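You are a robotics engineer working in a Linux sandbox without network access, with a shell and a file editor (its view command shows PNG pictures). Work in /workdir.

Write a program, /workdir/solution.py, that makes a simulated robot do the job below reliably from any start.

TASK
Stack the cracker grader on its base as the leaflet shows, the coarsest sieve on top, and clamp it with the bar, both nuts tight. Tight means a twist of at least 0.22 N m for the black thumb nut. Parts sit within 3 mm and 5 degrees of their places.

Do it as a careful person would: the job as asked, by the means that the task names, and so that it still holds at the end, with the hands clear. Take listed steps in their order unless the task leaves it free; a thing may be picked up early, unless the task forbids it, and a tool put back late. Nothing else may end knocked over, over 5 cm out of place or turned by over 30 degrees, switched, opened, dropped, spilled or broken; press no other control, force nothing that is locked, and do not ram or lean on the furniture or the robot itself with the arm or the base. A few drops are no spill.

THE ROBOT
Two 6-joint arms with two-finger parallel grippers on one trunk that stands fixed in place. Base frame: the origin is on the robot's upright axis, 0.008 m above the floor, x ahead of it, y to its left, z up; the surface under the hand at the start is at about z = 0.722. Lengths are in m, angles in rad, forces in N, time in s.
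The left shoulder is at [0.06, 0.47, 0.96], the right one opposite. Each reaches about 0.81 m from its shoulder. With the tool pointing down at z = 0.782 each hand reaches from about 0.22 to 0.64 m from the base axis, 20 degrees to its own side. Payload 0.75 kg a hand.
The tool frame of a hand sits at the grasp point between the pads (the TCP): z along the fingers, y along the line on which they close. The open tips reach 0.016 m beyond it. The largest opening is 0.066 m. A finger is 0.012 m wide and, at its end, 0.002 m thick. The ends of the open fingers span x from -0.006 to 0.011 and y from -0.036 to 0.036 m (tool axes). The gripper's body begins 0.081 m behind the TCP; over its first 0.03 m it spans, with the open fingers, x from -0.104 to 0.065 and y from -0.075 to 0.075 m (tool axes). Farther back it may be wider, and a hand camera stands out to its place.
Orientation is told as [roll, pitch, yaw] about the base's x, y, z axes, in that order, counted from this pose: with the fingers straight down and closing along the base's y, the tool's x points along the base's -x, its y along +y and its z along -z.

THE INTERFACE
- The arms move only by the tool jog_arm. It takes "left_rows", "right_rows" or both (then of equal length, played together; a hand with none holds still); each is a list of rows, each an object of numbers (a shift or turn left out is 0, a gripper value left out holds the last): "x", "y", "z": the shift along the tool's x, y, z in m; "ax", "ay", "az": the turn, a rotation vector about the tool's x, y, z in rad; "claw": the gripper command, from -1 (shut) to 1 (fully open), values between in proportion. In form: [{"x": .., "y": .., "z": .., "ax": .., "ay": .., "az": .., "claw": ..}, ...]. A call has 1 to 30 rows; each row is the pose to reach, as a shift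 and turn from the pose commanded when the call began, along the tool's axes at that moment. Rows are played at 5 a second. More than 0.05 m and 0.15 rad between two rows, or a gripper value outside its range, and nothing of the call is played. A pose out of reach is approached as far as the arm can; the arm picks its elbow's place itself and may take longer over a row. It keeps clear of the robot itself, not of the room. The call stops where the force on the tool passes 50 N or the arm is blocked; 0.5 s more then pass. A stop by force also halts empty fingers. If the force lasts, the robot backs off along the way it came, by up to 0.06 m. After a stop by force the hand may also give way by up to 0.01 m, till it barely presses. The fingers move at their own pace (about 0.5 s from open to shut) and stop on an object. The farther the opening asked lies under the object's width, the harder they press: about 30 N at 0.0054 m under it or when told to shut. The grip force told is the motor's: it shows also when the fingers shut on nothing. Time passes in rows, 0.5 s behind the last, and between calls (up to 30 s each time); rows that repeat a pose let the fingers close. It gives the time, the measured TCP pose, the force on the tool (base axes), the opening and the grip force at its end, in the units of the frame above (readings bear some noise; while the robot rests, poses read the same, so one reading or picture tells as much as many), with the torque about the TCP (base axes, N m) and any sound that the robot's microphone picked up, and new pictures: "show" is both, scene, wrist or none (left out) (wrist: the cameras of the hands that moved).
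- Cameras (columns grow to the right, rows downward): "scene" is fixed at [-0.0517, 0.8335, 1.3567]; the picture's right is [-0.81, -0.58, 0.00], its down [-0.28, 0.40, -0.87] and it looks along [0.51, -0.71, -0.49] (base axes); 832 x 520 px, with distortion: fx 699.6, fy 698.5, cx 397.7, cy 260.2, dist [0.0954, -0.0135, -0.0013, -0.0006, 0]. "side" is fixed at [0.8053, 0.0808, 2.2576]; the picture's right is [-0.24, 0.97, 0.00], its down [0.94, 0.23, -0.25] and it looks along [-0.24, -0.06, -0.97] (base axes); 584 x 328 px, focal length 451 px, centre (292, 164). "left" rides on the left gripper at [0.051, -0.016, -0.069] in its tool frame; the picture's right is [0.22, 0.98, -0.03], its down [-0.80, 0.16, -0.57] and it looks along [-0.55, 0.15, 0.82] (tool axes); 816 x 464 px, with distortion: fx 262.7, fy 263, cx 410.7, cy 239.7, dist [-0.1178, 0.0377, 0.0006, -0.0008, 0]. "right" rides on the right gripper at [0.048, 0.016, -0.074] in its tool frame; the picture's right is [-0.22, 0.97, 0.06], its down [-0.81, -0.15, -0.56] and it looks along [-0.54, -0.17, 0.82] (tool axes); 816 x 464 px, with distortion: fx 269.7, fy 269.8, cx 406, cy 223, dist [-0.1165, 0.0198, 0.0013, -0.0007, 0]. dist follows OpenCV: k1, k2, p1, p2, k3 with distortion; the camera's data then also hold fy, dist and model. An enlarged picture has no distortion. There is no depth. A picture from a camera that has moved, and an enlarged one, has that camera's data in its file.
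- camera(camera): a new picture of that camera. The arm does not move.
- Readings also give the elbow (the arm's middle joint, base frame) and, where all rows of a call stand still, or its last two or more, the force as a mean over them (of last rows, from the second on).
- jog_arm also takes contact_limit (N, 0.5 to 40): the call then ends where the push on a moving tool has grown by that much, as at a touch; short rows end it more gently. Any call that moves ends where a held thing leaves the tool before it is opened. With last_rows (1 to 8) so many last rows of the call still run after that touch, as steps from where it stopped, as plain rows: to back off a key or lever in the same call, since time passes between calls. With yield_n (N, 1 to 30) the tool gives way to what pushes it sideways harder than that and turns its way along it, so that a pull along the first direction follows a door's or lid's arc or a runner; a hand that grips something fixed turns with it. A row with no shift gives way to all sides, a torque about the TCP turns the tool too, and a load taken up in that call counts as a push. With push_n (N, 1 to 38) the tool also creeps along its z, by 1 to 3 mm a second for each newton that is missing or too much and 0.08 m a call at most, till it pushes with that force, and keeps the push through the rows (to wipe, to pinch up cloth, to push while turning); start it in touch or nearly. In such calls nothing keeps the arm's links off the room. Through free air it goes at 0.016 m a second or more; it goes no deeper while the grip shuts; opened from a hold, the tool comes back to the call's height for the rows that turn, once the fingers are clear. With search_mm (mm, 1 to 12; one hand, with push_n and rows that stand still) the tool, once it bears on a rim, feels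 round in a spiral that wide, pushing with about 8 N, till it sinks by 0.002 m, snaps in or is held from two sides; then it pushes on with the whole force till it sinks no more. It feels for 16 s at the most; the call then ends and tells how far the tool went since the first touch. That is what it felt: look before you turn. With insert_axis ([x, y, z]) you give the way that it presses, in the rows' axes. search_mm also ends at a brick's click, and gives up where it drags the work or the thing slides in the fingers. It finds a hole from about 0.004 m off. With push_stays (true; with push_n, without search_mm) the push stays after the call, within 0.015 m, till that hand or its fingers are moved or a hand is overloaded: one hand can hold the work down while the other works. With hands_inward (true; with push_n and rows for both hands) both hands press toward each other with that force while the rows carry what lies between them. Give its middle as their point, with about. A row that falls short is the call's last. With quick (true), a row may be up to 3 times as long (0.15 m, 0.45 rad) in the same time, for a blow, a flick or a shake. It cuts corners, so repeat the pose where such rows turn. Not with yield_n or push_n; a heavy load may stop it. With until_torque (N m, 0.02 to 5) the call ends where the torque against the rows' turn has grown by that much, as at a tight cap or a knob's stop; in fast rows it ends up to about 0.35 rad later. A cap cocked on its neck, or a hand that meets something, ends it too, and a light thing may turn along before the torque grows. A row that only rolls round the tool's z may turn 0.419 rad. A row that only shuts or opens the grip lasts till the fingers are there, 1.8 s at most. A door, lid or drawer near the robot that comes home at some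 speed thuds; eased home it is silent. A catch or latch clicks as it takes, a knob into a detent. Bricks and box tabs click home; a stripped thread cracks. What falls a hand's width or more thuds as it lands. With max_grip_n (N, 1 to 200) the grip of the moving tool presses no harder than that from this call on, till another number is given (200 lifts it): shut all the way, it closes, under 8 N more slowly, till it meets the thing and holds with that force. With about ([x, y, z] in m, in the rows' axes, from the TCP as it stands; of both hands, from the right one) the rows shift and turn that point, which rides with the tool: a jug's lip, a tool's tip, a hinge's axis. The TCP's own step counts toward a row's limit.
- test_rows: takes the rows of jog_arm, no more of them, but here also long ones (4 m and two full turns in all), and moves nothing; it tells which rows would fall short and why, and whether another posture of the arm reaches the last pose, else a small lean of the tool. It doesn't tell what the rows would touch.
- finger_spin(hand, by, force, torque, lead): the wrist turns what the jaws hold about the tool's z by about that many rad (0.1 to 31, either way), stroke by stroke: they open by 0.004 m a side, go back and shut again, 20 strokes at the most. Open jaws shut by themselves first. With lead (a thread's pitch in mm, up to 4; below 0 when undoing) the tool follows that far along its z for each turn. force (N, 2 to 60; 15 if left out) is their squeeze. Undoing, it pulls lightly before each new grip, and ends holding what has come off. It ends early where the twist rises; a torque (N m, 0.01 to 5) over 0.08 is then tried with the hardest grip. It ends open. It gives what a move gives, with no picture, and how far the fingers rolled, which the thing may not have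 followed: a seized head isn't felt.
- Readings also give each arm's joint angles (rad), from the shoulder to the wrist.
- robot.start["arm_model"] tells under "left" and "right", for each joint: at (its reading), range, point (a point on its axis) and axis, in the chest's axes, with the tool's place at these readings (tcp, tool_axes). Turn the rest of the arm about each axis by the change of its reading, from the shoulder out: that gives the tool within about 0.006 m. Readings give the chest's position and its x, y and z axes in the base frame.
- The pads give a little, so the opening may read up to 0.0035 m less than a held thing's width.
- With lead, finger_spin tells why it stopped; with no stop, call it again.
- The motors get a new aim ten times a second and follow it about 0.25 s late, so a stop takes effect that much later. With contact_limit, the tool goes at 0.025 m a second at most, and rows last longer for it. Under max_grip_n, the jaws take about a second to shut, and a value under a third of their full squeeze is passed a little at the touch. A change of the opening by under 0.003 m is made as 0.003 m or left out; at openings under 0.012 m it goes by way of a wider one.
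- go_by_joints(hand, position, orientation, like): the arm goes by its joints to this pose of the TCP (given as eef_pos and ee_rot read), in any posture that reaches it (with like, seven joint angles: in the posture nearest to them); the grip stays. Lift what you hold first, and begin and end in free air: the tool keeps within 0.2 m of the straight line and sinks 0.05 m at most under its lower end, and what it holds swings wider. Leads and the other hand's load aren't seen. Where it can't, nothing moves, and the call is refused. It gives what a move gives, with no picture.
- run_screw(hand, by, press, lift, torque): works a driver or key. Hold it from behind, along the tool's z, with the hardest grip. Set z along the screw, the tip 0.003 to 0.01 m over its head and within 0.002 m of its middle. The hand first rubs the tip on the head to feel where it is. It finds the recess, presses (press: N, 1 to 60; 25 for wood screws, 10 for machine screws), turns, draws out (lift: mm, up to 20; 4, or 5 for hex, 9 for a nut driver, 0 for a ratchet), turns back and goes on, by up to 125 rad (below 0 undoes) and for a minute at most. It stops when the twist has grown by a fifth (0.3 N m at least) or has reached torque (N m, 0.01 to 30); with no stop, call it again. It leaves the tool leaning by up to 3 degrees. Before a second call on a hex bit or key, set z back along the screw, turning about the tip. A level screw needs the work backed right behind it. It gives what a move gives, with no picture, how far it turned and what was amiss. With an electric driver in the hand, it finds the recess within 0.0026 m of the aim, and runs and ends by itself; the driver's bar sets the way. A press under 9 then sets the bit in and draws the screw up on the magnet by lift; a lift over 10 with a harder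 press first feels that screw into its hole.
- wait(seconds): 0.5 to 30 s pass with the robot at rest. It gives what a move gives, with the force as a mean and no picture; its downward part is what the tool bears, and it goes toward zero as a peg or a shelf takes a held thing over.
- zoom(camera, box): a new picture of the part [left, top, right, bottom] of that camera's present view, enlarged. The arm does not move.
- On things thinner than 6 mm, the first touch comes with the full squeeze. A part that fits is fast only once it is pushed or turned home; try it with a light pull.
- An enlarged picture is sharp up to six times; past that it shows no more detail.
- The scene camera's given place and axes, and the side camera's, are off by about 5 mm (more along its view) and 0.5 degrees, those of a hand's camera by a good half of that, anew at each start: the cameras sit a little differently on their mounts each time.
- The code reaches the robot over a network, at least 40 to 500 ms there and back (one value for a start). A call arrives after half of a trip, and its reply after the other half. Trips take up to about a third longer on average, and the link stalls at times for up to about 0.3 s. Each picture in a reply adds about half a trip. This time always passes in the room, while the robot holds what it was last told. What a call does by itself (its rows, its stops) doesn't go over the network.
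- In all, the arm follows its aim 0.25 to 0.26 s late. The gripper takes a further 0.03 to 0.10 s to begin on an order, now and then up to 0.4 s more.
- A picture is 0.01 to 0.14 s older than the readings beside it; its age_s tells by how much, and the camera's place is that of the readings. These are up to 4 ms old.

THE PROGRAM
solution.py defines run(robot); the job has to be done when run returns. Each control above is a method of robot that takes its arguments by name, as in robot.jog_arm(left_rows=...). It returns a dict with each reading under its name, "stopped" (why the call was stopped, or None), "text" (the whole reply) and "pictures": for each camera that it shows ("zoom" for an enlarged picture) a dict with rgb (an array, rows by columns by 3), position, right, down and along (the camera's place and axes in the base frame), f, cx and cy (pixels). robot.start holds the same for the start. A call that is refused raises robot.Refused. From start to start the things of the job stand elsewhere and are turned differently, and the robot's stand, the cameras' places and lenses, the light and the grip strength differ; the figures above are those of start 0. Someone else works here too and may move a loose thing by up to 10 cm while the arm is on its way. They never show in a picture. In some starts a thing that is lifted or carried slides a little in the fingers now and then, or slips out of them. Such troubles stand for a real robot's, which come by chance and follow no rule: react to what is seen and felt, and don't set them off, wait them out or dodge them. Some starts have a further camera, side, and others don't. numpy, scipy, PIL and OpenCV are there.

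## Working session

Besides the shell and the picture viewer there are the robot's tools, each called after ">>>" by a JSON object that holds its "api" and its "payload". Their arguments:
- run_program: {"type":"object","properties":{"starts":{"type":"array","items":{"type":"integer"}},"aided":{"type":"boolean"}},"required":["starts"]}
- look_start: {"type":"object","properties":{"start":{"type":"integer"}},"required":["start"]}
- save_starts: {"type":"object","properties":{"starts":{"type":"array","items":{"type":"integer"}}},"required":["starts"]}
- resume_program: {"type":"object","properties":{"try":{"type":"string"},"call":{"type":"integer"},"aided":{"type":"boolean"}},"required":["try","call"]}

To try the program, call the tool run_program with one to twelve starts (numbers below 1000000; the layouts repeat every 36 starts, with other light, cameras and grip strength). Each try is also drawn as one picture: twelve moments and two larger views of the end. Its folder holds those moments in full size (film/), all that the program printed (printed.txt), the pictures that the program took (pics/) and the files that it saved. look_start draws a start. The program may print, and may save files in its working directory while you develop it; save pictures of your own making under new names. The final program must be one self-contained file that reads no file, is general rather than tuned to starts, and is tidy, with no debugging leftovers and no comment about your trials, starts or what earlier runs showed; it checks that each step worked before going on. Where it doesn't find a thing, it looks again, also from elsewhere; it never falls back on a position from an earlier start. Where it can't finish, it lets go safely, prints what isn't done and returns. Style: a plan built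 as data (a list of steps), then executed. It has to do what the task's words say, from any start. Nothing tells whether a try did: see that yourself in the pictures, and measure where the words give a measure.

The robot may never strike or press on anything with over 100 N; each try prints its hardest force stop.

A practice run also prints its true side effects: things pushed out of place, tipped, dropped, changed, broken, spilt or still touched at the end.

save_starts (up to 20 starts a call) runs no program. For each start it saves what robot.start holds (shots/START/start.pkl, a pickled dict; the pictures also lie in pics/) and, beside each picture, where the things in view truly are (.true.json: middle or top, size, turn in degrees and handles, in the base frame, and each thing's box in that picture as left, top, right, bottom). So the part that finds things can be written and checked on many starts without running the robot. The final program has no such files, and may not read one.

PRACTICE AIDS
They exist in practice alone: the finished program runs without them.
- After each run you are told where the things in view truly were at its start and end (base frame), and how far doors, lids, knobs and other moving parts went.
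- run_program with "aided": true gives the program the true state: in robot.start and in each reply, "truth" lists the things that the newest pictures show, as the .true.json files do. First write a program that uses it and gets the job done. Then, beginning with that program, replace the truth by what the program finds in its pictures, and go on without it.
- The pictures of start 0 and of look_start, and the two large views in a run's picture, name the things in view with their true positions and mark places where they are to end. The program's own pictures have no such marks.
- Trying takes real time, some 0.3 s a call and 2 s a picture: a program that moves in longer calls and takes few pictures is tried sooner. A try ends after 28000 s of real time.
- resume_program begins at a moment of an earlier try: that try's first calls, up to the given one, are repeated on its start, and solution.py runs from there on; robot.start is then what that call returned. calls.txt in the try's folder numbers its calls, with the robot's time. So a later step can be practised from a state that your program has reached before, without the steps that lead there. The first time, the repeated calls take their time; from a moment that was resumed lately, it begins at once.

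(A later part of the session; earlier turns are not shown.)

```bash
cd /workdir && cat src/f_room.py src/g_grip.py
```

```text
# ---------------------------------------------------------------- moving about the room

BOARD = 8 * MM


class Room:
    """The arms, the table's height, the grader's parts and the obstacles. Boards may lie anywhere on the table."""

    def __init__(self, arms, table):
        self.arms, self.table, self.things = arms, table, []
        self.obstacles = [Thing("trunk", Shape(boxes=[(200, 620, 0, 845)]), frame(shift=(-0.02, 0, 0)))]

    def other(self, arm):
        return self.arms[arm is self.arms[0]]

    def clearance(self, arm, postures, opening, without=None, load=None, precise=False):
        """How far the arm, and what it holds at `load` (points in the tool's axes), stays from the table and the things.

        In `precise` work a gap counts the more the nearer it is to the fingertips.
        """
        centres, radii = arm.balls(postures, opening)
        if load is not None:
            centres = np.concatenate([centres, carry(arm.fk(postures), load)], -2)
            radii = np.r_[radii, np.full(len(load), 2 * MM)]
        gaps = centres[..., 2] - self.table - np.where(radii > 5 * MM, BOARD, -3 * MM)
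        for thing in self.things + self.obstacles:
            if thing is not without:
                gaps = np.minimum(gaps, thing.distance(centres))
        return ((gaps - radii) * (np.maximum(12 * MM / radii, 1) if precise else 1)).min(-1)

    def apart(self, arm, postures):
        """How far the arm, with what it holds, stays from the other one, less a margin."""
        centres, radii = arm.balls(postures, WIDEST)
        centres, radii = centres[..., ::2, :], radii[::2]
        if arm.held:
            centres = np.concatenate([centres, carry(arm.fk(postures), arm.hold[None, :3, 3])], -2)
            radii = np.r_[radii, arm.held.radius]
        theirs = zip(*self.other(arm).balls(self.other(arm).q, WIDEST))
        return np.min([(norm(centres - centre) - radii).min(-1) - radius for centre, radius in theirs], 0) - 0.03

    def rest(self, arm):
        if norm(arm.q - on_side(arm, REST)) > 0.2:
            self.go(arm, on_side(arm, REST))

    def travel(self, arm, goal):
        """Go to a posture; the other arm makes way where it has to."""
        if arm.slack(goal) < -0.1:
            raise Trouble(f"the {arm.name} arm cannot reach")
        if not self.other(arm).held and self.apart(arm, np.linspace(arm.q, goal, 12)[3:]).min() < 0.015:
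            self.rest(self.other(arm))
        self.go(arm, goal)

    def go(self, arm, goal):
        """Go to a posture by a short way that keeps well clear of everything, slowly where it is narrow."""
        load = None if arm.held is None else carry(inv(arm.pose), arm.held.outline[::3])

        def gaps(postures):
            return np.minimum(self.clearance(arm, postures, arm.opening, arm.held, load), self.apart(arm, postures))

        ends = np.array([arm.q, goal])
        tools, end_gaps = arm.fk(ends), gaps(ends)

        def risks(postures):
            away = np.array([norm(step_to(tool, arm.fk(postures)) * [1, 1, 1, 0.1, 0.1, 0.1]) for tool in tools])
            least = np.minimum(8 * MM, np.min(end_gaps[:, None] - 1.5 * MM + 0.05 * away, 0))
            gap = gaps(postures)
            return np.where(gap > least, 1 + 8 * np.maximum(1 - gap / 0.035, 0) ** 2, np.inf)

        random = np.random.default_rng(0)
        shifts = np.vstack([np.outer([0.02, 0.045, 0.08, 0.12, 0.17, 0.23], Z), 0.11 * heading(np.arange(16) * np.pi / 8)])
        mixed = ends[0] + random.uniform(-0.1, 1.1, (120, 1)) * (ends[1] - ends[0]) + [0, -0.15, 0.05, 0, 0, 0]
        mixed += random.normal(size=mixed.shape) * [0.2, 0.25, 0.25, 0.1, 0.2, 0.2] * random.uniform(0.2, 1.3, (120, 1))
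        nodes = np.vstack([arm.ik(frame(shift=shifts) @ tool) for tool in tools] + [mixed])
        nodes = np.vstack([ends, nodes[(arm.slack(nodes) > 0) & np.isfinite(risks(nodes))]])
        costs = norm((nodes[:, None] - nodes) * [1, 1, 0.7, 0.4, 0.4, 0.2]) + 0.03

        def stretch(a, b):
            return np.linspace(nodes[a], nodes[b], int(norm((nodes[a] - nodes[b]) * [1, 1, 1, 0.5, 0.5, 0.25]) / 0.02) + 2)[1:]

        checked = set()
        while True:
            lengths, before = dijkstra(costs, indices=0, return_predecessors=True)
            if np.isinf(lengths[1]):
                raise Trouble(f"there is no free way for the {arm.name} arm")
            path = [1]
            while path[0]:
                path.insert(0, before[path[0]])
            legs = list(zip(path, path[1:]))
            if checked.issuperset(legs):
                break
            for leg in set(legs) - checked:
                costs[leg] *= 0.6 * risks(stretch(*leg)).mean()
                checked.add(leg)
        way = np.vstack([stretch(*leg) for leg in legs])
        arm.follow(way, np.clip(ndimage.minimum_filter1d(gaps(way), 5) / 0.035, 0.25, 1.0 if arm.held else 1.3))

    def vantage(self, arm, points, distance, elevation, own=None, unlike=(), facing=np.zeros(3)):
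        """A free posture from which the camera sees the points well, from the side they are `facing`,
        and not along the lines of sight `unlike`."""
        middle = points.mean(0)
        bearing, rise, reach = grid(np.arange(0, 360, 15) * DEG, np.clip(elevation + np.array([-0.2, 0, 0.2, 0.45]), -0.3, 1.5),
                                    distance * np.array([1, 1.3, 1.7, 2.3])).T
        lines = heading(bearing) * np.cos(rise)[:, None] + Z * np.sin(rise)[:, None]
        eyes = middle + reach[:, None] * lines
        postures = arm.ik(looking(arm, eyes[:, None], middle, np.arange(-180, 180, 30) * DEG))
        costs = 0.04 * norm(postures - arm.q) + (abs(rise - elevation) + np.log(reach / distance) - 2 * lines @ facing)[:, None]
        for line in unlike:
            costs += 1.5 * (lines @ unit(line))[:, None] ** 4
        usable = (arm.slack(postures) > 0.05) & (abs(postures[..., 3]) < 1.6)
        usable[usable] = np.minimum(self.clearance(arm, postures[usable], arm.opening), self.apart(arm, postures[usable])) > 0.03
        costs[~usable] = np.inf
        balls = [self.other(arm).balls(self.other(arm).q, self.other(arm).opening)]
        best, choice = np.inf, None
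        for index in np.argsort(costs.min(1)):
            if costs[index].min() >= best:
                break
            cost = costs[index].min() + 2.5 * hidden_by(self.things + self.obstacles, balls, eyes[index], points, own).mean()
            if cost < best:
                best, choice = cost, postures[index, costs[index].argmin()]
        if choice is None:
            raise Trouble(f"the {arm.name} hand has no place to look from")
        return choice

    def look(self, arms, points, distance, elevation, own=None, unlike=()):
        """An enlarged picture of the points by each of the arms, each from another side."""
        views = []
        for arm in arms:
            lines = [view.pose[:3, 3] - points.mean(0) for view in [*unlike, *views]]
            self.travel(arm, self.vantage(arm, points, distance, elevation, own, lines))
            views.append(self.photo(arm, points))
        return views

    def photo(self, arm, points=None):
        """A new picture from the hand's camera, enlarged around `points` if any are given."""
        balls = [self.other(arm).balls(self.other(arm).q, self.other(arm).opening)]
        if points is None:
            return View(arm, arm.robot.camera(camera=arm.name)["pictures"][arm.name], balls)
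        whole = View(arm, arm.robot.start["pictures"][arm.name])
        pixels = whole.lens(carry(inv(arm.pose @ arm.mount), points + 0.012 * unit(points - points.mean(0))))
        low = np.clip(pixels.min(0) - 4, 0, whole.size - 60)
        high = np.clip(pixels.max(0) + 4, low + 40, whole.size)
        return View(arm, arm.robot.zoom(camera=arm.name, box=[int(v) for v in (*low, *high)])["pictures"]["zoom"], balls)
# ---------------------------------------------------------------- choosing grips

# How the fingers take each shape, closing along its y (mm): where, between which heights, how wide
# it is there and how far they open around it.
Handle = namedtuple("Handle", "y low top width opening")
HANDLES = {PAN: Handle(61.2, 17, 35, 3, 28), SIEVE: Handle(61.2, 17, 35, 3, 28), LID: Handle(0, 13, 24, 30, 50),
           BAR: Handle(0, 3, 11, 26, 44), NUT: Handle(0, 3, 12, 29.5, 46)}
LEANS, FLIPS = grid(np.arange(-45, 46, 7.5) * DEG, (0, np.pi)).T
NOTCH = 10 * DEG
HOVER = 0.04

Move = namedtuple("Move", "effort arm grip start goal")


def grips_on(thing):
    """The tool's poses in the thing's frame, for every lean and either way round."""
    handle = HANDLES[thing.shape]
    z = handle.low + 6.5 * abs(np.sin(LEANS))
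    tips = np.c_[(z - handle.top) * np.tan(LEANS), np.full(len(z), handle.y), z] * thing.scale * MM
    return frame(about(Y, LEANS) @ about(Z, FLIPS) @ FINGERS_DOWN, tips) @ frame(shift=-FINGERTIP)


def has_in_fingers(arm, thing):
    width = HANDLES[thing.shape].width * thing.scale * MM
    return max(width - 5 * MM, 0.6 * MM) < arm.opening < width + 6 * MM


def alike(thing, pose):
    """The poses in which a thing looks the same as in this one, turned clockwise by one notch after another."""
    return pose @ frame(about(-Z, np.arange(0, 6.28, NOTCH if thing.shape.round else np.pi)))


def efforts(room, arm, thing, pose, height=HOVER, grips=None):
    """How awkward each grip is at each alike pose, when it is reached from `height` above; inf where it cannot be done."""
    tools = alike(thing, pose) @ (grips_on(thing) if grips is None else grips)[:, None]
    postures = arm.ik(raised(tools, np.linspace(0, height, int(height / 0.025) + 2)[:, None, None]))
    slack = arm.slack(postures).min(0)
    usable = (slack > 0) & (np.ptp(postures, axis=0).max(-1) < 1)
    gaps = np.zeros(slack.shape)
    gaps[usable] = room.clearance(arm, postures[:, usable], HANDLES[thing.shape].opening * MM, thing, precise=True).min(0)
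    effort = 3 * np.maximum(0.5 - slack, 0) ** 2 + 0.15 * abs(postures[0, ..., 3]) + 3 * np.maximum(1 - gaps / 0.02, 0) ** 2
    return np.where(gaps > 3 * MM, effort, np.inf)


def sweeps(room, arm, nut, pose, grips):
    """How far each grip can turn a nut clockwise from each alike pose."""
    postures = arm.ik(alike(nut, pose) @ grips[:, None])
    easy = efforts(room, arm, nut, raised(pose, -4 * MM), 6 * MM, raised(grips, 4 * MM)) < 1.7
    onward = easy & np.roll(easy, -1, 1) & (abs(np.roll(postures, -1, 1) - postures).max(-1) < 0.4)
    return NOTCH * np.cumprod([np.roll(onward, -count, 1) for count in range(28)], 0).sum(0)


def best_move(arm, thing, start, take, goal, put):
    """The easiest grip for taking a thing at `start` and putting it at `goal`, given the efforts at both."""
    total = take.min(1) + put.min(1) + 1.5 * LEANS ** 2
    best = total.argmin()
    return Move(total[best], arm, grips_on(thing)[best], alike(thing, start)[take[best].argmin()],
                alike(thing, goal)[put[best].argmin()])
```

```bash
cd /workdir && cat src/h_find.py src/i_leaflet.py src/j_wrench.py
```

```text
# ---------------------------------------------------------------- finding things

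CELL = 2 * MM


def level_cells(middle, half):
    x, y = (CELL * np.arange(-count, count + 1) for count in np.round(half * np.ones(2) / CELL))
    return np.stack(np.broadcast_arrays(middle[0] + x[:, None], middle[1] + y, 0), -1)


def chart(views, cells, things=()):
    """The edges that the pictures show on a level grid of cells, each as its strength times e^(2i direction),
    and which cells they show at all, past the things."""
    total, count = np.zeros(cells.shape[:2], complex), np.full(cells.shape[:2], 0.5)
    for view in views:
        seen = view.shows(cells) & (unit(view.pose[:3, 3] - cells)[..., 2] > 0.45)
        seen[seen] = ~hidden_by(things, (), view.pose[:3, 3], cells[seen])
        seen = ndimage.minimum_filter(seen, 5)
        if seen.any():
            colours = cv2.GaussianBlur(view.colours(cells), (0, 0), 1)
            by_x, by_y = np.gradient(colours, axis=(0, 1))
            edges = np.sum((by_y - 1j * by_x) ** 2, 2) / (0.3 + colours.mean(2) / 150)
            total += seen * edges / (abs(edges) + 4 * np.sqrt(abs(edges)) + 6)
            count += seen
    return total / count, count > 1


def likely_poses(thing, views, middle, half, heights):
    """Upright poses within `half` of `middle` at which the pictures show the thing's face, the likeliest first."""
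    margin = int(thing.radius / CELL) + 2
    cells = level_cells(middle, np.add(half, margin * CELL))
    points, directions = thing.shape.edges(X)
    on_face = (abs(points[:, 2] - thing.shape.face) < 3 * MM) & (directions[:, 2] == 0)
    best = np.zeros((3, 1, 1))
    for height in heights:
        edges = chart(views, cells + Z * (height + thing.shape.face * thing.scale))[0]
        for yaw in [0] if thing.shape.round else np.arange(0, np.pi, 2 * CELL / thing.radius):
            stencil = np.zeros((2 * margin + 1,) * 2, complex)
            at = np.round(points[on_face] @ about(Z, yaw).T * thing.scale / CELL).astype(int) + margin
            np.add.at(stencil, (at[:, 0], at[:, 1]), (directions[on_face] @ [1, 1j, 0] * np.exp(1j * yaw)) ** 2)
            score = signal.correlate(edges, stencil, "valid", "fft").real / on_face.sum()
            best = np.where(score > best[0], np.broadcast_arrays(score, height, yaw), best)
    score, height, yaw = best
    peaks = np.argwhere((score == ndimage.maximum_filter(score, 15)) & (score > 0.1))
    return [frame(about(Z, yaw[i, j]), cells[i + margin, j + margin] + Z * height[i, j])
            for i, j in sorted(peaks, key=lambda at: -score[tuple(at)])[:30]]


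def colour_of(thing, views, things):
    """The name of the colour that the pictures show where the thing is believed to be."""
    colours = []
    for radius, z in thing.shape.swatches:
        points = thing.at(radius * heading(np.arange(32) * np.pi / 16) + Z * z)
        samples = np.vstack([view.colours(points)[view.sees(points, things + [thing], thing)] for view in views])
        colours.append(np.log(np.median(samples, 0) + 8) if len(samples) else np.full(3, np.nan))
    if not colours:
        return "pale"
    red, green, blue = colours[0]
    signs = {"red": red - green > 0.7, "yellow": green - blue > 0.75, "blue": blue - red > 0.5,
             "black": np.mean(colours[-1] - colours[0]) > 0.2, "pale": True}
    return max(signs, key=signs.get)


def recognise(thing, doubt, views, things, by_colour=True):
    """Fit a thing near where it is believed to be; False, leaving its pose, where it is not there."""
    before = thing.pose, thing.scale
    standing_out = search(thing, doubt, views, things)
    match, = refine({thing: doubt}, views, things)
    LOG('rec',thing.name,len(views),step_to(before[0],thing.pose)*1000,'out %.2f match %.2f'%(standing_out,match),colour_of(thing,views,things))#DBG
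    if match > 0.5 and standing_out > 0.08 and (not by_colour or colour_of(thing, views, things) == thing.colour):
        return True
    thing.pose, thing.scale = before
    return False


def find(thing, doubt, views, things, middle, half, heights):
    """Look for a thing in a whole area, with its foot at one of the heights; whether it was found."""
    before, others = thing.pose, [other for other in things if other is not thing]
    for thing.pose in likely_poses(thing, views, middle, half, heights):
        if (all(other.distance(thing.place + Z * thing.height / 2) > 5 * MM for other in others)
                and colour_of(thing, views, others) == thing.colour and recognise(thing, doubt, views, others)):
            return True
    thing.pose = before
    return False
# ---------------------------------------------------------------- the leaflet

def standing_sheets(spots, table):
    """The printed sheets that lean on the table, each as a slab with x to its right and y up its page."""
    random = np.random.default_rng(0)
    spots = spots[(spots[:, 2] > table + 0.05) & (spots[:, 2] < table + 0.3) & (norm(spots[:, :2]) < 1.4)]
    sheets = []
    while len(spots) >= 10:
        a, b, c = spots[random.integers(len(spots), size=(3, 3000))]
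        normals = unit(np.cross(b - a, c - a))
        on = (abs(np.einsum("nij,nj->ni", spots - a[:, None], normals)) < 5 * MM) & (norm(spots - a[:, None]) < 0.26)
        on = on[np.argmax(on.sum(1) * (abs(abs(normals[:, 2]) - 0.5) < 0.25))]
        if on.sum() < 10:
            break
        printed, spots = spots[on], spots[~on]
        middle = printed.mean(0)
        normal = np.linalg.svd(printed - middle)[2][2]
        normal *= np.sign(normal[2])
        right = unit(np.cross(Z, normal))
        up = np.cross(normal, right)
        across = (printed - middle) @ right
        if printed[:, 2].std() > 0.02 and across.std() > 0.03:
            middle += right * (across.max() + across.min()) / 2 + up * ((table - middle[2]) / up[2] + 0.16)
            slab = Shape(boxes=[(np.clip(430 - np.ptp(across) / 2 / MM, 230, 300), 165, -60, 0)])
            sheets.append(Thing("leaflet", slab, frame(np.c_[right, up, normal], middle)))
    return sheets


def upper_colour(sheet, view, things):
    """Whether the yellow or the blue sieve lies on the other in the sheet's pictures; None where it does not tell."""
    points = sheet.at(level_cells((0, 0), (0.46, 0.3)) / CELL)
    seen = view.sees(points.reshape(-1, 3), things).reshape(points.shape[:2])
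    if seen.mean() < 0.2:
        return None
    colours = np.log(cv2.GaussianBlur(view.colours(points), (0, 0), 0.7) + 8)
    red, green, blue = np.moveaxis(colours - np.median(colours[seen], 0), -1, 0)
    is_yellow = seen & (green - blue > 0.3) & (red - green < 0.6 * (green - blue))
    is_blue = seen & (blue - red > 0.25)

    def lying_on(upper, lower):
        return sum(np.sum(upper[:, rise:] & lower[:, :-rise]) for rise in range(4, 10))

    yellow_up, blue_up = lying_on(is_yellow, is_blue), lying_on(is_blue, is_yellow)
    LOG('leaflet',yellow_up,blue_up); im=view.colours(points)[...,::-1]; m=im.copy(); m[is_yellow]=(0,255,255); m[is_blue]=(255,0,0); m[~seen]=0; cv2.imwrite('leaflet.png',np.rot90(np.vstack([im,m])).astype(np.uint8))#DBG
    if max(yellow_up, blue_up) < 2 * min(yellow_up, blue_up) + 150:
        return None
    return "yellow" if yellow_up > blue_up else "blue"
# ---------------------------------------------------------------- turning a nut

PITCH = 1.25 * MM
TIGHT, TWIST_AIMED_AT = 0.22, 0.37


class Wrench:
    """A hand around a nut on its stud. It turns the nut in strokes about the stud, so it may lean."""

    def __init__(self, room, arm, nut, axis, lowest):
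        self.arm, self.nut, self.axis, self.lowest = arm, nut, axis, lowest
        self.hold = inv(arm.pose) @ nut.pose
        self.sweep = sweeps(room, arm, nut, axis, inv(self.hold)[None])[0, 0]
        self.loose = (HANDLES[NUT].width * nut.scale + 10) * MM
        self.angle, self.height = 0, axis[2, 3]
        LOG('wrench',arm.name,'sweep',round(self.sweep/DEG),'lean',round(180-tilt_of(arm.pose)/DEG),'gap',round((self.height-lowest)*1000,1))#DBG
        if self.sweep < 1.5 * NOTCH:
            raise Trouble(f"the {arm.name} hand has no room to turn the nut")

    @property
    def turn_left(self):
        """How far the nut is from the bar, in rad, if it has followed every stroke."""
        return (self.height - self.lowest) / (PITCH * self.nut.scale) * 2 * np.pi

    def swing(self, angle, opening, speed):
        """Set the fingers and go round to an angle; gives the torque about the stud that holds the hand back."""
        angles = np.linspace(self.angle, angle, int(abs(angle - self.angle) / 0.12) + 2)[1:]
        axis = raised(self.axis, max(self.height, self.lowest) - self.axis[2, 3])
        self.arm.follow(self.arm.ik(axis @ frame(about(-Z, angles)) @ inv(self.hold)), speed, opening > 0, opening)
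        self.angle, self.nut.pose = angle, axis
        force, torque = (self.arm.reply[self.arm.name + key] for key in ("_force", "_torque"))
        LOG('swing %.2f left %.1f open %.1f T %.2f %.2f'%(angle,self.turn_left,self.arm.opening*1000,torque[2],torque[2] + np.cross(self.arm.pose[:3, 3] - self.nut.place, force)[2]),step_to(axis,self.arm.pose@self.hold)[:3]*1000,TRUE(self.nut))#DBG
        return torque[2] + np.cross(self.arm.pose[:3, 3] - self.nut.place, force)[2]

    def stroke(self, by, speed):
        """Turn the nut by that much at the most, going back for a new grip first where the sweep is used up."""
        if self.angle > self.sweep - 0.14:
            self.swing(0, self.loose, 1.6)
        by = min(by, self.sweep - self.angle)
        self.height -= by / (2 * np.pi) * PITCH * self.nut.scale
        torque = self.swing(self.angle + by, 0, speed)
        if not has_in_fingers(self.arm, self.nut):
            raise Trouble("the fingers have lost the nut")
        return torque

    def run_down(self, until_left):
        while self.turn_left > until_left + 0.1:
            self.stroke(self.turn_left - until_left, 1.3)

    def idle_torque(self):
        """What the end of the last stroke takes with open fingers."""
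        angle = self.angle
        self.swing(max(angle - 0.3, 0), self.loose, 1)
        return self.swing(angle, self.loose, 1)

    def tighten(self):
        """Turn on in short strokes until the nut is tight, but no more, as the base would follow; gives the twist."""
        torques, step, firm = [], 0.3, 0
        while self.turn_left > -20:
            torques.append(self.stroke(step, 1))
            twist = 0
            if firm or len(torques) < 2 or torques[-1] > np.median(torques) + 0.13:
                twist = torques[-1] - self.idle_torque()
                LOG('twist %.2f'%twist)#DBG
            firm = firm + 1 if twist > 0.16 else 0
            if twist > TWIST_AIMED_AT or firm > 3:
                return twist
            step = np.clip(TWIST_AIMED_AT + 0.1 - twist, 0.13, 0.3)
        return 0
```

```bash
cd /workdir && cat src/k_job.py src/l_plan.py
```

```text
# ---------------------------------------------------------------- the job

# A part's place on the base (mm): along the line of the posts, its foot's height, and how far above that it first touches.
Seat = namedtuple("Seat", "x z entry")
LAYER_SEATS = [Seat(0, 45.7 + 28 * layer, 7) for layer in range(5)]
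BAR_SEAT = Seat(0, 184, 22)
NUT_ON_STUD, NUT_ON_BAR = 204.5, 196.3

TABLE_HEIGHTS = np.arange(0.7, 0.765, 0.008)
TABLE_MIDDLE, TABLE_HALF = (0.5, 0.05), (0.32, 0.75)
LOOSE_DOUBT = doubt_of(3 * MM, 4 * MM, 0.05, 0.03)


class Job:
    """What is known of the grader, and the steps that put it together. A step raises Trouble where it
    did not work, and may then be taken again."""

    def __init__(self, robot):
        self.arms = [Arm(robot, name) for name in ("left", "right")]
        self.room = Room(self.arms, TABLE_HEIGHTS[-1])
        self.things = self.room.things
        self.base = Thing("base", BASE)
        self.layers = [Thing("pan", PAN), Thing("fine sieve", SIEVE, colour="blue"),
                       Thing("medium sieve", SIEVE, colour="yellow"), Thing("coarse sieve", SIEVE, colour="red"),
                       Thing("lid", LID, colour="black")]
        self.bar = Thing("bar", BAR)
        self.nuts = [Thing("nut", NUT, colour="black") for _ in range(2)]
        self.seats, self.nut_for, self.taken_from, self.astray = {}, {}, {}, set()
        self.survey, self.surveys, self.spots, self.sheets, self.ground = [], 0, None, [], []

    # ---- looking

    def look_around(self):
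        """Pictures of the whole table, from other postures each time."""
        random, views = np.random.default_rng(self.surveys), []
        for arm in self.arms:
            self.room.rest(arm)
        for arm in self.arms:
            for posture in SURVEY + bool(self.surveys) * random.uniform(-1, 1, SURVEY.shape) * [0.1, 0, 0, 0.15, 0.1, 0.3]:
                arm.follow([on_side(arm, posture)], 1.3)
                views.append(self.room.photo(arm))
            arm.follow([on_side(arm, REST)], 1.3)
        self.surveys += 1
        return views

    def nearest_arm(self, place):
        return min(self.arms, key=lambda arm: norm(arm.shoulder - place))

    def calibrate(self):
        for arm in self.arms:
            arm.aim_anew()
            arm.follow([arm.q + [0, -0.15, 0, 0, 0.1, 0], on_side(arm, REST)])
        self.survey += self.look_around()
        self.spots, doubt = calibrate(self.arms, self.survey)
        LOG('calibrated',len(self.spots),round(doubt*1000,2))#DBG
        if doubt > 1.3 * MM:
            raise Trouble("the pictures do not tell where the hands are")

    def search_for_base(self, views):
        """Find the base's ring anywhere on the table, then the line of its posts."""
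        ring = Thing("ring", RING, scale=self.base.scale, colour="black")
        doubt = doubt_of(2 * MM, 4 * MM, size=0.04)
        if self.seats:
            top = [part for part in self.layers if part in self.seats][-1]
            found = find(top, doubt_of(3 * MM, MM), views, [], TABLE_MIDDLE, TABLE_HALF, [top.place[2]])
            ring.pose = raised(top.pose, self.base.place[2] - top.place[2])
        else:
            found = find(ring, doubt, views, [], TABLE_MIDDLE, TABLE_HALF, TABLE_HEIGHTS)
        if not found:
            return False
        options = []
        for yaw in np.arange(0, 180, 15) * DEG:
            self.base.pose, self.base.scale = ring.pose @ frame(about(Z, yaw)), ring.scale
            options.append((search(self.base, doubt_of(tilt=0.005, turn=0.08), views, []), self.base.pose))
        self.base.pose = max(options, key=lambda option: option[0])[1]
        self.follow_base()
        return recognise(self.base, doubt_of(2 * MM, 2 * MM, 0.01, 0.02, 0.02), views, list(self.seats))

    def find_base(self):
        if not self.search_for_base(self.survey):
            self.survey = self.look_around()
            raise Trouble("the base is not to be seen")
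        self.room.table = self.base.place[2]
        self.sheets = standing_sheets(self.spots, self.room.table)
        self.room.obstacles += self.sheets
        self.things.append(self.base)
        self.ground += list(self.base.at(grid((-90, 90), (-65, 65), [0])))

    def search_for(self, part, views, middle, half, heights=(MM, BOARD + MM)):
        """Find a loose part; it is taken to lie level unless it clearly rests on an edge."""
        if not find(part, LOOSE_DOUBT, views, self.things, middle, half, self.room.table + np.array(heights)):
            return False
        turn = part.pose[:3, :3]
        if not part.shape.round:
            along = unit(turn[:, 0] * [1, 1, abs(turn[2, 0]) > 1.5 * DEG])
            turn = np.c_[along, unit(np.cross(Z, along)), unit(np.cross(along, np.cross(Z, along)))]
        elif tilt_of(part.pose) * part.radius < 4.5 * MM:
            turn = np.eye(3)
        part.pose = frame(turn, part.at(Z * part.shape.face / MM)) @ frame(shift=-Z * part.shape.face * part.scale)
        LOG('found',part.name,part.place*1000,round(tilt_of(part.pose)/DEG,1),TRUE(part))#DBG
        return True

    def find_parts(self):
        for part in [*self.layers[::-1], self.bar, *self.nuts]:
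            if part not in self.things:
                part.scale = self.base.scale
                if not self.search_for(part, self.survey, TABLE_MIDDLE, TABLE_HALF):
                    self.survey = self.look_around()
                    raise Trouble(f"the {part.name} is not to be seen")
                self.things.append(part)
                self.ground.append(part.place)

    def read_leaflet(self):
        for distance, elevation in ((0.4, 0.7), (0.3, 1.0), (0.5, 0.45)):
            for sheet in sorted(self.sheets, key=lambda sheet: norm(sheet.place - self.base.place)):
                points = sheet.at(grid((-200, -100, 0, 100, 200), (-130, -50, 30, 110), [5]))
                arm = self.nearest_arm(sheet.place)
                self.room.travel(arm, self.room.vantage(arm, points, distance, elevation, facing=sheet.pose[:3, 2]))
                upper = upper_colour(sheet, self.room.photo(arm, points), self.things)
                if upper:
                    self.layers[1:3] = sorted(self.layers[1:3], key=lambda sieve: sieve.colour == upper)
                    return
        self.survey += self.look_around()
        self.sheets = standing_sheets(calibrate(self.arms, self.survey)[0], self.room.table)
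        self.room.obstacles[1:] = self.sheets
        raise Trouble("the leaflet does not show the sieves' order")

    def seat_pose(self, seat, like=None):
        """The pose of a part on a seat, turned about the base's axis as the pose `like` is."""
        yaw = 0 if like is None else yaw_of(inv(self.base.pose) @ like)
        if seat == BAR_SEAT:
            yaw = np.pi * np.round(yaw / np.pi)
        return frame(self.base.pose[:3, :3] @ about(Z, yaw), self.base.at([seat.x, 0, seat.z]))

    def follow_base(self):
        for part, seat in self.seats.items():
            part.pose = self.seat_pose(seat)

    def measure_base(self, size=0.0):
        """Look at the base closely, from three sides; where it is gone, look for it."""
        free = [arm for arm in self.arms if not arm.held]
        for _ in range(2):
            views = self.room.look([free[0], free[-1], free[0]], self.base.outline, 0.28, 0.5, self.base)
            for aside, turn in ((2 * MM, 0.02), (8 * MM, 0.1)):
                if recognise(self.base, doubt_of(aside, MM, 0.006, turn, size), views, self.things):
                    for thing in self.things:
                        thing.scale = self.base.scale
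                    self.follow_base()
                    self.astray.discard(self.base)
                    LOG('base',self.base.place*1000,self.base.pose[:2,2]/DEG,round(yaw_of(self.base.pose)/DEG,1),round(self.base.scale,4),TRUE(self.base))#DBG
                    return
            self.put_back()
            free = self.arms
            if not self.search_for_base(self.look_around()):
                break
        raise Trouble("the base is not to be seen")

    def find_again(self, part):
        """Look for a part where it was, then around there, then all over the table."""
        arm = self.nearest_arm(part.place)
        for hand in self.arms:
            self.room.rest(hand)
        arm.open_to(WIDEST)
        around = np.r_[part.place[:2], self.room.table] + grid((-0.15, 0, 0.15), (-0.15, 0, 0.15), [0.02])
        views = self.room.look([arm] * 3, np.vstack([around, part.place]), 0.3, 1.1, part)
        raised_up = part.place[2] > self.room.table + 0.03
        anywhere = np.arange(0.02, self.base.height, 0.012)
        if not (raised_up and recognise(part, LOOSE_DOUBT, views, self.things) or self.search_for(part, views, part.place, 0.16)):
            views += self.look_around()
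            if not (self.search_for(part, views, TABLE_MIDDLE, TABLE_HALF) or self.search_for(part, views, part.place, 0.25, anywhere)):
                raise Trouble(f"the {part.name} is not to be seen")
        self.astray.discard(part)

    def gauge(self, arm, part, seat, looks):
        """Measure a part at the base against the base, in the arm's picture and in the other hand's from `looks`
        new places (with none, from where it is). Gives how far it is from its seat: aside, above and in tilt."""
        other, small = self.room.other(arm), part.shape is NUT
        points = np.vstack([part.outline, raised(part.pose, -0.02)[:3, 3]])
        if not small:
            points = np.vstack([points, self.base.outline[self.base.local(self.base.outline)[:, 2] > (seat.z - 60) * MM]])
        views = self.room.look([other] * looks, points, *((0.16, 0.2) if small else (0.22, 0.5)), part)
        views = (views or [self.room.photo(other, points)]) + [self.room.photo(arm, points if small else None)]
        base_doubt, poses = doubt_of(MM, 0.3 * MM, 0.001, 0.005), (self.base.pose, part.pose)
        for doubt in (doubt_of(1.5 * MM, 1.5 * MM, 0.025, 0.015), doubt_of(5 * MM, 5 * MM, 0.12, 0.04)):
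            search(self.base, 1.5 * base_doubt, views, self.things)
            self.follow_base()
            search(part, doubt, views, self.things)
            matches = refine({self.base: base_doubt, part: doubt}, views, self.things, 2 * VIEW_DOUBT)
            miss = step_to(self.seat_pose(seat, part.pose), part.pose)
            LOG('gauge',part.name,np.array(matches),'base',step_to(poses[0],self.base.pose)[[0,1,2,5]]*1000,'part',step_to(poses[1],part.pose)*1000,'miss',miss*1000)#DBG
            if min(matches) > 0.45:
                self.follow_base()
                if arm.held:
                    arm.hold = inv(arm.pose) @ part.pose
                return norm(miss[:2]), miss[2], norm(miss[3:])
            self.base.pose, part.pose = poses
        self.astray.add(self.base)
        raise Trouble(f"the {part.name} and the base are not seen where they should be")

    # ---- taking and putting

    def reach_for(self, arm, part, grip):
        """Bring the open fingers around a part, looking at it on the way."""
        arm.open_to(HANDLES[part.shape].opening * MM)
        self.room.travel(arm, arm.ik(raised(part.pose @ grip, HOVER)))
        for height, doubt in ((0.6 * HOVER, doubt_of(2.5 * MM, 1.5 * MM, 0, 0.02)), (0, doubt_of(MM, 0.7 * MM, 0, 0.01))):
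            view = self.room.photo(arm, part.at(grid((-25, 25), (-25, 25), [5])) if part.shape is NUT else None)
            if not recognise(part, doubt, [view], self.things, by_colour=height > 0 and part not in self.seats):
                self.astray.add(part)
                raise Trouble(f"the {part.name} is not where it was")
            if height:
                arm.glide(raised(part.pose @ grip, height))
                arm.settle(raised(part.pose @ grip, height), within=1.5 * MM)
                arm.glide(part.pose @ grip)
        miss = arm.settle(part.pose @ grip, within=0.8 * MM)
        LOG('around',part.name,step_to(part.pose@grip,arm.pose)*1000)#DBG
        if miss > 3 * MM:
            self.astray.add(part)
            raise Trouble(f"the fingers do not get around the {part.name}")

    def take(self, part, move):
        arm, part.pose = move.arm, move.start
        LOG('take',part.name,arm.name,'effort %.2f'%move.effort,'lean',round(180-tilt_of(move.grip)/DEG))#DBG
        self.reach_for(arm, part, move.grip)
        if part.place[2] < self.room.table + 0.03:
            self.taken_from[part] = part.pose
        self.astray.add(part)
        arm.open_to(0)
        LOG('shut',round(arm.opening*1000,1))#DBG
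        if not has_in_fingers(arm, part):
            raise Trouble(f"the fingers missed the {part.name}")
        arm.held, arm.hold = part, inv(arm.pose) @ part.pose
        arm.glide(raised(arm.pose, 0.03))
        self.check_hold(arm)

    def check_hold(self, arm):
        """See that the part is still in the fingers, and how it lies in them."""
        part = arm.held
        if not has_in_fingers(arm, part):
            raise Trouble(f"the {part.name} slipped out of the fingers")
        view = self.room.photo(arm, part.outline if part.shape is NUT else None)
        for doubt in (doubt_of(2.5 * MM, 1.5 * MM, 0.005, 0.02), doubt_of(5 * MM, 5 * MM, 0.1, 0.05)):
            if recognise(part, doubt, [view], self.things, by_colour=False):
                arm.hold = inv(arm.pose) @ part.pose
                return

    def let_go(self, arm, part):
        arm.ease()
        arm.held = None
        arm.open_to((HANDLES[part.shape].width * part.scale + 13) * MM)
        arm.glide(raised(arm.pose, 0.03))

    def set_down(self, arm, place):
        """Lower the held part onto the table or a board, whichever it meets."""
        part = arm.held
        self.room.travel(arm, arm.ik(raised(place, 0.03) @ inv(arm.hold)))
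        self.check_hold(arm)
        arm.settle(raised(place, 0.022), arm.hold, within=1.5 * MM, span=part.radius)
        for height in np.arange(0.006, -0.02, -0.005):
            arm.glide(raised(place, height) @ inv(arm.hold), learn=False)
            LOG('lower',round(height*1000),step_to(place,part.pose)*1000)#DBG
            if part.place[2] > place[2, 3] + height + 4 * MM:
                break
        self.let_go(arm, part)
        part.pose = frame(about(Z, yaw_of(part.pose)), part.place)
        LOG('set down',part.place*1000,TRUE(part))#DBG
        views = [self.room.photo(arm)] + self.room.look([arm], part.at(grid((-30, 30), (-30, 30), [0])) if part.shape is NUT
                                                        else part.outline, 0.22, 0.8, part)
        if self.search_for(part, views, part.place, 0.03, [part.place[2] - self.room.table]):
            self.astray.discard(part)

    def put_back(self):
        for arm in self.arms:
            if arm.held:
                part, place = arm.held, self.taken_from[arm.held]
                place = frame(about(Z, yaw_of(place)), place[:3, 3])
                self.set_down(arm, alike(part, place)[efforts(self.room, arm, part, place, grips=inv(arm.hold)[None]).argmin()])

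    def free_places(self, part):
        """Places between the arms where the table is free and the pictures show no edge, each with a cost."""
        middle = np.array([0.42, 0, self.room.table + BOARD / 2])
        cells = level_cells(middle, 0.4) + Z * middle[2]
        views = self.room.look(self.arms, middle + grid((-0.15, 0, 0.15), (-0.25, 0, 0.25), [0]), 0.4, 1.2)
        edges, shown = chart(views, cells, self.things)
        rough = np.where(shown, ndimage.gaussian_filter(abs(edges), 1), 0.55)
        hull = cv2.convexHull(np.array(self.ground, np.float32)[:, :2].copy())
        sole = grid(*[np.arange(-0.12, 0.12, 4 * MM)] * 2, [6 * MM])
        sole = sole[(norm(sole) - part.radius if part.shape.round else part.shape.distance(sole / part.scale)) < 8 * MM]
        places = []
        for x, y, yaw in grid(np.arange(-0.2, 0.2, 0.015), np.arange(-0.24, 0.25, 0.015),
                              [0] if part.shape.round else np.arange(0, 180, 20) * DEG):
            place = frame(about(Z, yaw), middle + [x, y, 0])
            points = carry(place, sole)
            roughness = rough[tuple(np.round((points - cells[0, 0])[:, :2] / CELL).astype(int).T)].max()
            outside = -cv2.pointPolygonTest(hull, tuple(place[:2, 3]), True)
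            if outside < (roughness < 0.4) * np.ptp(sole[:, 1]) / 2:
                gap = min(thing.distance(points).min() for thing in self.things if thing is not part)
                far = sum(max(norm(place[:2, 3] - arm.shoulder[:2]) - 0.52, 0) ** 2 for arm in self.arms)
                if gap > 2 * MM:
                    cost = (8 if part.shape is NUT else 2) * roughness ** 2 + 0.5 * max(1 - gap / 0.015, 0)
                    places.append((cost + 50 * far + max(1 - gap / 0.05, 0), cost, place))
        chosen = []
        for _, cost, place in sorted(places, key=lambda option: option[0]):
            if len(chosen) < (30 if part.shape.round else 150) and all(
                    norm(place[:3, 3] - other[:3, 3]) > 0.025 or place[0, 0] != other[0, 0] for _, other in chosen):
                chosen.append((cost, place))
        im=cv2.cvtColor((rough*400).clip(0,255).astype(np.uint8),8); [cv2.circle(im,tuple(((p[1::-1,3]-cells[0,0,1::-1])/CELL).astype(int).tolist()),2,(0,255-min(255,int(c*200)),255),-1) for c,p in chosen]; cv2.imwrite(f'rough{self.arms[0].robot.n}.png',im[::-1,::-1])#DBG
        return chosen

    def moves_to(self, part, seat):
        """For each arm: the efforts of its grips at a seat."""
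        goal, found = self.seat_pose(seat), {}
        for arm in self.arms:
            found[arm] = efforts(self.room, arm, part, goal, seat.entry * MM + 0.02)
            if part.shape is NUT:
                sweep = sweeps(self.room, arm, part, goal, grips_on(part))
                found[arm] += np.where(sweep > 3.5 * NOTCH, 0.4 / np.clip(sweep, NOTCH, 3), np.inf)
        return goal, found

    def fetch(self, part, seat):
        """Take a part with an arm that reaches its seat; where none does, the other arm passes it on over the table."""
        for passed in (False, True):
            if part in self.astray:
                self.find_again(part)
            goal, puts = self.moves_to(part, seat)
            takes = {arm: efforts(self.room, arm, part, part.pose) for arm in self.arms}
            move = min((best_move(arm, part, part.pose, takes[arm], goal, puts[arm]) for arm in self.arms), key=effort_of)
            least, relay = move.effort, None
            if least > 2.3 and not passed:
                for cost, place in self.free_places(part):
                    there = {arm: efforts(self.room, arm, part, place) for arm in self.arms}
                    for giver, taker in (self.arms, self.arms[::-1]):
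                        first = best_move(giver, part, part.pose, takes[giver], place, there[giver])
                        total = cost + first.effort + best_move(taker, part, place, there[taker], goal, puts[taker]).effort
                        if total < least:
                            least, relay = total, first
                LOG('relay? direct %.2f best %.2f'%(move.effort,least),relay and relay.goal[:3,3])#DBG
            if np.isinf(least):
                self.astray.add(part)
                raise Trouble(f"no hand can bring the {part.name} to its place")
            self.take(part, relay or move)
            if not relay:
                return
            self.set_down(relay.arm, relay.goal)

    def lower_onto(self, part, seat):
        """Bring a part onto its seat and keep hold of it; gives the arm."""
        if self.base in self.astray:
            self.measure_base()
        if not any(arm.held for arm in self.arms):
            self.fetch(part, seat)
        arm, = [arm for arm in self.arms if arm.held]
        entry, on_stud = seat.entry * part.scale * MM, part not in self.layers
        grips = inv(arm.hold)[None]
        effort = efforts(self.room, arm, part, self.seat_pose(seat), entry + 0.015, grips)[0]
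        if part.shape is NUT:
            effort += 0.4 / np.clip(sweeps(self.room, arm, part, self.seat_pose(seat), grips)[0], 0.01, 3)
        if np.isinf(effort.min()):
            self.put_back()
            raise Trouble(f"the {part.name} lies badly in the fingers")
        turned = alike(part, self.seat_pose(seat))[effort.argmin()]

        def above(height):
            return raised(self.seat_pose(seat, turned), height)

        self.room.travel(arm, arm.ik(above(entry + 0.015) @ inv(arm.hold)))
        self.check_hold(arm)
        for _ in range(3):
            arm.glide(above(entry + 7 * MM) @ inv(arm.hold))
            self.gauge(arm, part, seat, 1 + on_stud)
            arm.glide(above(entry + 3 * MM) @ inv(arm.hold))
            miss=arm.settle(above(entry + 2 * MM), arm.hold, within=(0.5 if on_stud else 0.8) * MM, span=max(0.7 * part.radius, 0.03), tries=14)
            LOG('settled',step_to(above(entry+.002),part.pose)*1000)#DBG
            for depth in (9 * MM, entry + 3 * MM)[entry < 0.01:]:
                arm.glide(above(entry - depth) @ inv(arm.hold), learn=False)
                LOG('down',step_to(above(0),part.pose)*1000)#DBG
                if part.place[2] > above(entry)[2, 3] - 3 * MM:
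                    break
            aside, height, tilt = self.gauge(arm, part, seat, 0)
            if aside < (1.3 if part.shape is NUT else 4) * MM and height < (1.2 if part.shape is NUT else 2.5) * MM:
                return arm
            arm.glide(raised(arm.pose, entry + 0.01 - height))
        self.put_back()
        raise Trouble(f"the {part.name} does not go onto its place")

    def sits(self, part, seat):
        miss = step_to(self.seat_pose(seat, part.pose), part.pose)
        return norm(miss[:2]) < 4 * MM and abs(miss[2]) < 2 * MM and norm(miss[3:]) < 2.5 * DEG

    def fit(self, part, seat):
        if part in self.astray and not any(arm.held for arm in self.arms):
            self.find_again(part)
        if not self.sits(part, seat):
            arm = self.lower_onto(part, seat)
            self.let_go(arm, part)
            self.gauge(arm, part, seat, 0)
        LOG('fitted',part.name,TRUE(part),TRUE(self.base))#DBG
        if not self.sits(part, seat):
            raise Trouble(f"the {part.name} does not sit right")
        self.seats[part] = seat
        self.astray.discard(part)

    def stack(self, layer):
        self.fit(self.layers[layer], LAYER_SEATS[layer])

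    def lay_bar(self):
        self.fit(self.bar, BAR_SEAT)

    def wrench(self, arm, nut, x):
        axis = self.seat_pose(Seat(x, NUT_ON_BAR, 0), nut.pose)
        return Wrench(self.room, arm, nut, frame(axis[:3, :3], nut.place), axis[2, 3])

    def start_nut(self, x):
        """Set a nut on the stud at x and give it half a turn."""
        seat = Seat(x, NUT_ON_STUD, 1.5)
        spare = [nut for nut in self.nuts if nut not in self.seats]
        nut = self.nut_for.setdefault(x, min(spare, key=lambda nut: norm(nut.place - self.seat_pose(seat)[:3, 3])))
        if nut in self.astray and not any(arm.held for arm in self.arms):
            self.find_again(nut)
        if norm(nut.place - self.seat_pose(seat)[:3, 3]) > 3 * MM:
            arm = self.lower_onto(nut, seat)
            wrench = self.wrench(arm, nut, x)
            arm.held = None
            wrench.height -= 1.5 * MM
            wrench.run_down(wrench.turn_left - np.pi)
            self.let_go(arm, nut)
            nut.pose = raised(nut.pose, 1.5 * MM)
            aside, height, tilt = self.gauge(arm, nut, seat, 0)
            if aside > 2 * MM or tilt > 8 * DEG:
                raise Trouble("the nut has not taken the thread")
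        self.seats[nut] = Seat(x, self.base.local(nut.place)[2] / MM, 0)
        self.astray.discard(nut)

    def measure_nut(self, nut):
        """See how high a nut stands on its stud."""
        seat = self.seats.pop(nut)
        try:
            self.gauge(self.room.other(self.nearest_arm(nut.place)), nut, seat, 2)
        finally:
            self.seats[nut] = seat._replace(z=self.base.local(nut.place)[2] / MM)

    def tighten_nut(self, x):
        nut = self.nut_for[x]
        if self.astray & {self.base, nut}:
            self.measure_base()
            self.measure_nut(nut)
            self.astray.discard(nut)
        moves = []
        for arm in self.arms:
            take = efforts(self.room, arm, nut, nut.pose) + 3 / (sweeps(self.room, arm, nut, self.seat_pose(Seat(x, NUT_ON_BAR + 4, 0)), grips_on(nut)) + 0.01)
            moves.append(best_move(arm, nut, nut.pose, take, nut.pose, np.zeros_like(take)))
        _, arm, grip, nut.pose, _ = min(moves, key=effort_of)
        self.room.rest(self.room.other(arm))
        self.reach_for(arm, nut, grip)
        wrench = self.wrench(arm, nut, x)
        wrench.lowest = wrench.height - (self.seats[nut].z - NUT_ON_BAR) * nut.scale * MM
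        self.astray.add(self.base)
        try:
            wrench.run_down(6)
            twist = wrench.tighten()
        finally:
            self.seats[nut] = Seat(x, NUT_ON_BAR + max(wrench.height - wrench.lowest, 0) / MM, 0)
        self.let_go(arm, nut)
        self.measure_base()
        self.measure_nut(nut)
        LOG('tightened %.2f z %.2f'%(twist,self.seats[nut].z),TRUE(nut),TRUE(self.base))#DBG
        if twist < TIGHT + 0.04 or self.seats[nut].z > NUT_ON_BAR + 1.2:
            raise Trouble("the nut is not tight on the bar")

    # ---- after trouble, and at the end

    def recover(self):
        """Note what has left the fingers, and free the hands."""
        for arm in self.arms:
            arm.send([arm.aim])
            if arm.held and not has_in_fingers(arm, arm.held):
                arm.held.pose = frame(shift=[*arm.held.place[:2], self.room.table])
                arm.held = None
            if not arm.held:
                arm.open_to(min(arm.opening + 0.012, WIDEST))
            if self.room.clearance(arm, arm.q, arm.opening, arm.held) < 0.02:
                arm.glide(raised(arm.pose, 0.03))

    def withdraw(self):
        self.put_back()
        for arm in self.arms:
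            self.room.travel(arm, on_side(arm, REST))


def effort_of(move):
    return move.effort
# ---------------------------------------------------------------- the plan

Step = namedtuple("Step", "words action arguments", defaults=[()])
PLAN = [
    Step("calibrate the arms", Job.calibrate),
    Step("find the base", Job.find_base),
    Step("find the parts", Job.find_parts),
    Step("read the sieves' order from the leaflet", Job.read_leaflet),
    Step("measure the base", Job.measure_base, [0.015]),
    Step("set the pan on the base", Job.stack, [0]),
    Step("set the first sieve on the pan", Job.stack, [1]),
    Step("set the second sieve on the first", Job.stack, [2]),
    Step("set the coarse sieve on top", Job.stack, [3]),
    Step("put the lid on", Job.stack, [4]),
    Step("lay the bar over the studs", Job.lay_bar),
    Step("start the first nut", Job.start_nut, [POST]),
    Step("tighten the first nut", Job.tighten_nut, [POST]),
    Step("start the second nut", Job.start_nut, [-POST]),
    Step("tighten the second nut", Job.tighten_nut, [-POST]),
]
WITHDRAWAL = Step("take the hands away", Job.withdraw)
ATTEMPTS = 5


def carry_out(step, job, robot):
    """Take a step, again after trouble; whether it worked."""
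    for attempt in range(ATTEMPTS):
        try:
            step.action(job, *step.arguments)
            return True
        except (Trouble, robot.Refused) as trouble:
            print(f"Trouble at '{step.words}': {trouble}")
            _tb.print_exc(-3,file=_sys.stdout) if 'reach' in str(trouble) or 'way' in str(trouble) else 0#DBG
            with contextlib.suppress(Trouble, robot.Refused):
                job.recover()
    return False


def run(robot):
    job, left = Job(robot), list(PLAN)
    while left and carry_out(left[0], job, robot):
        left.pop(0)
    if not carry_out(WITHDRAWAL, job, robot):
        left.append(WITHDRAWAL)
    print("Not done: " + "; ".join(step.words for step in left) if left else "The grader is stacked and clamped.")
```

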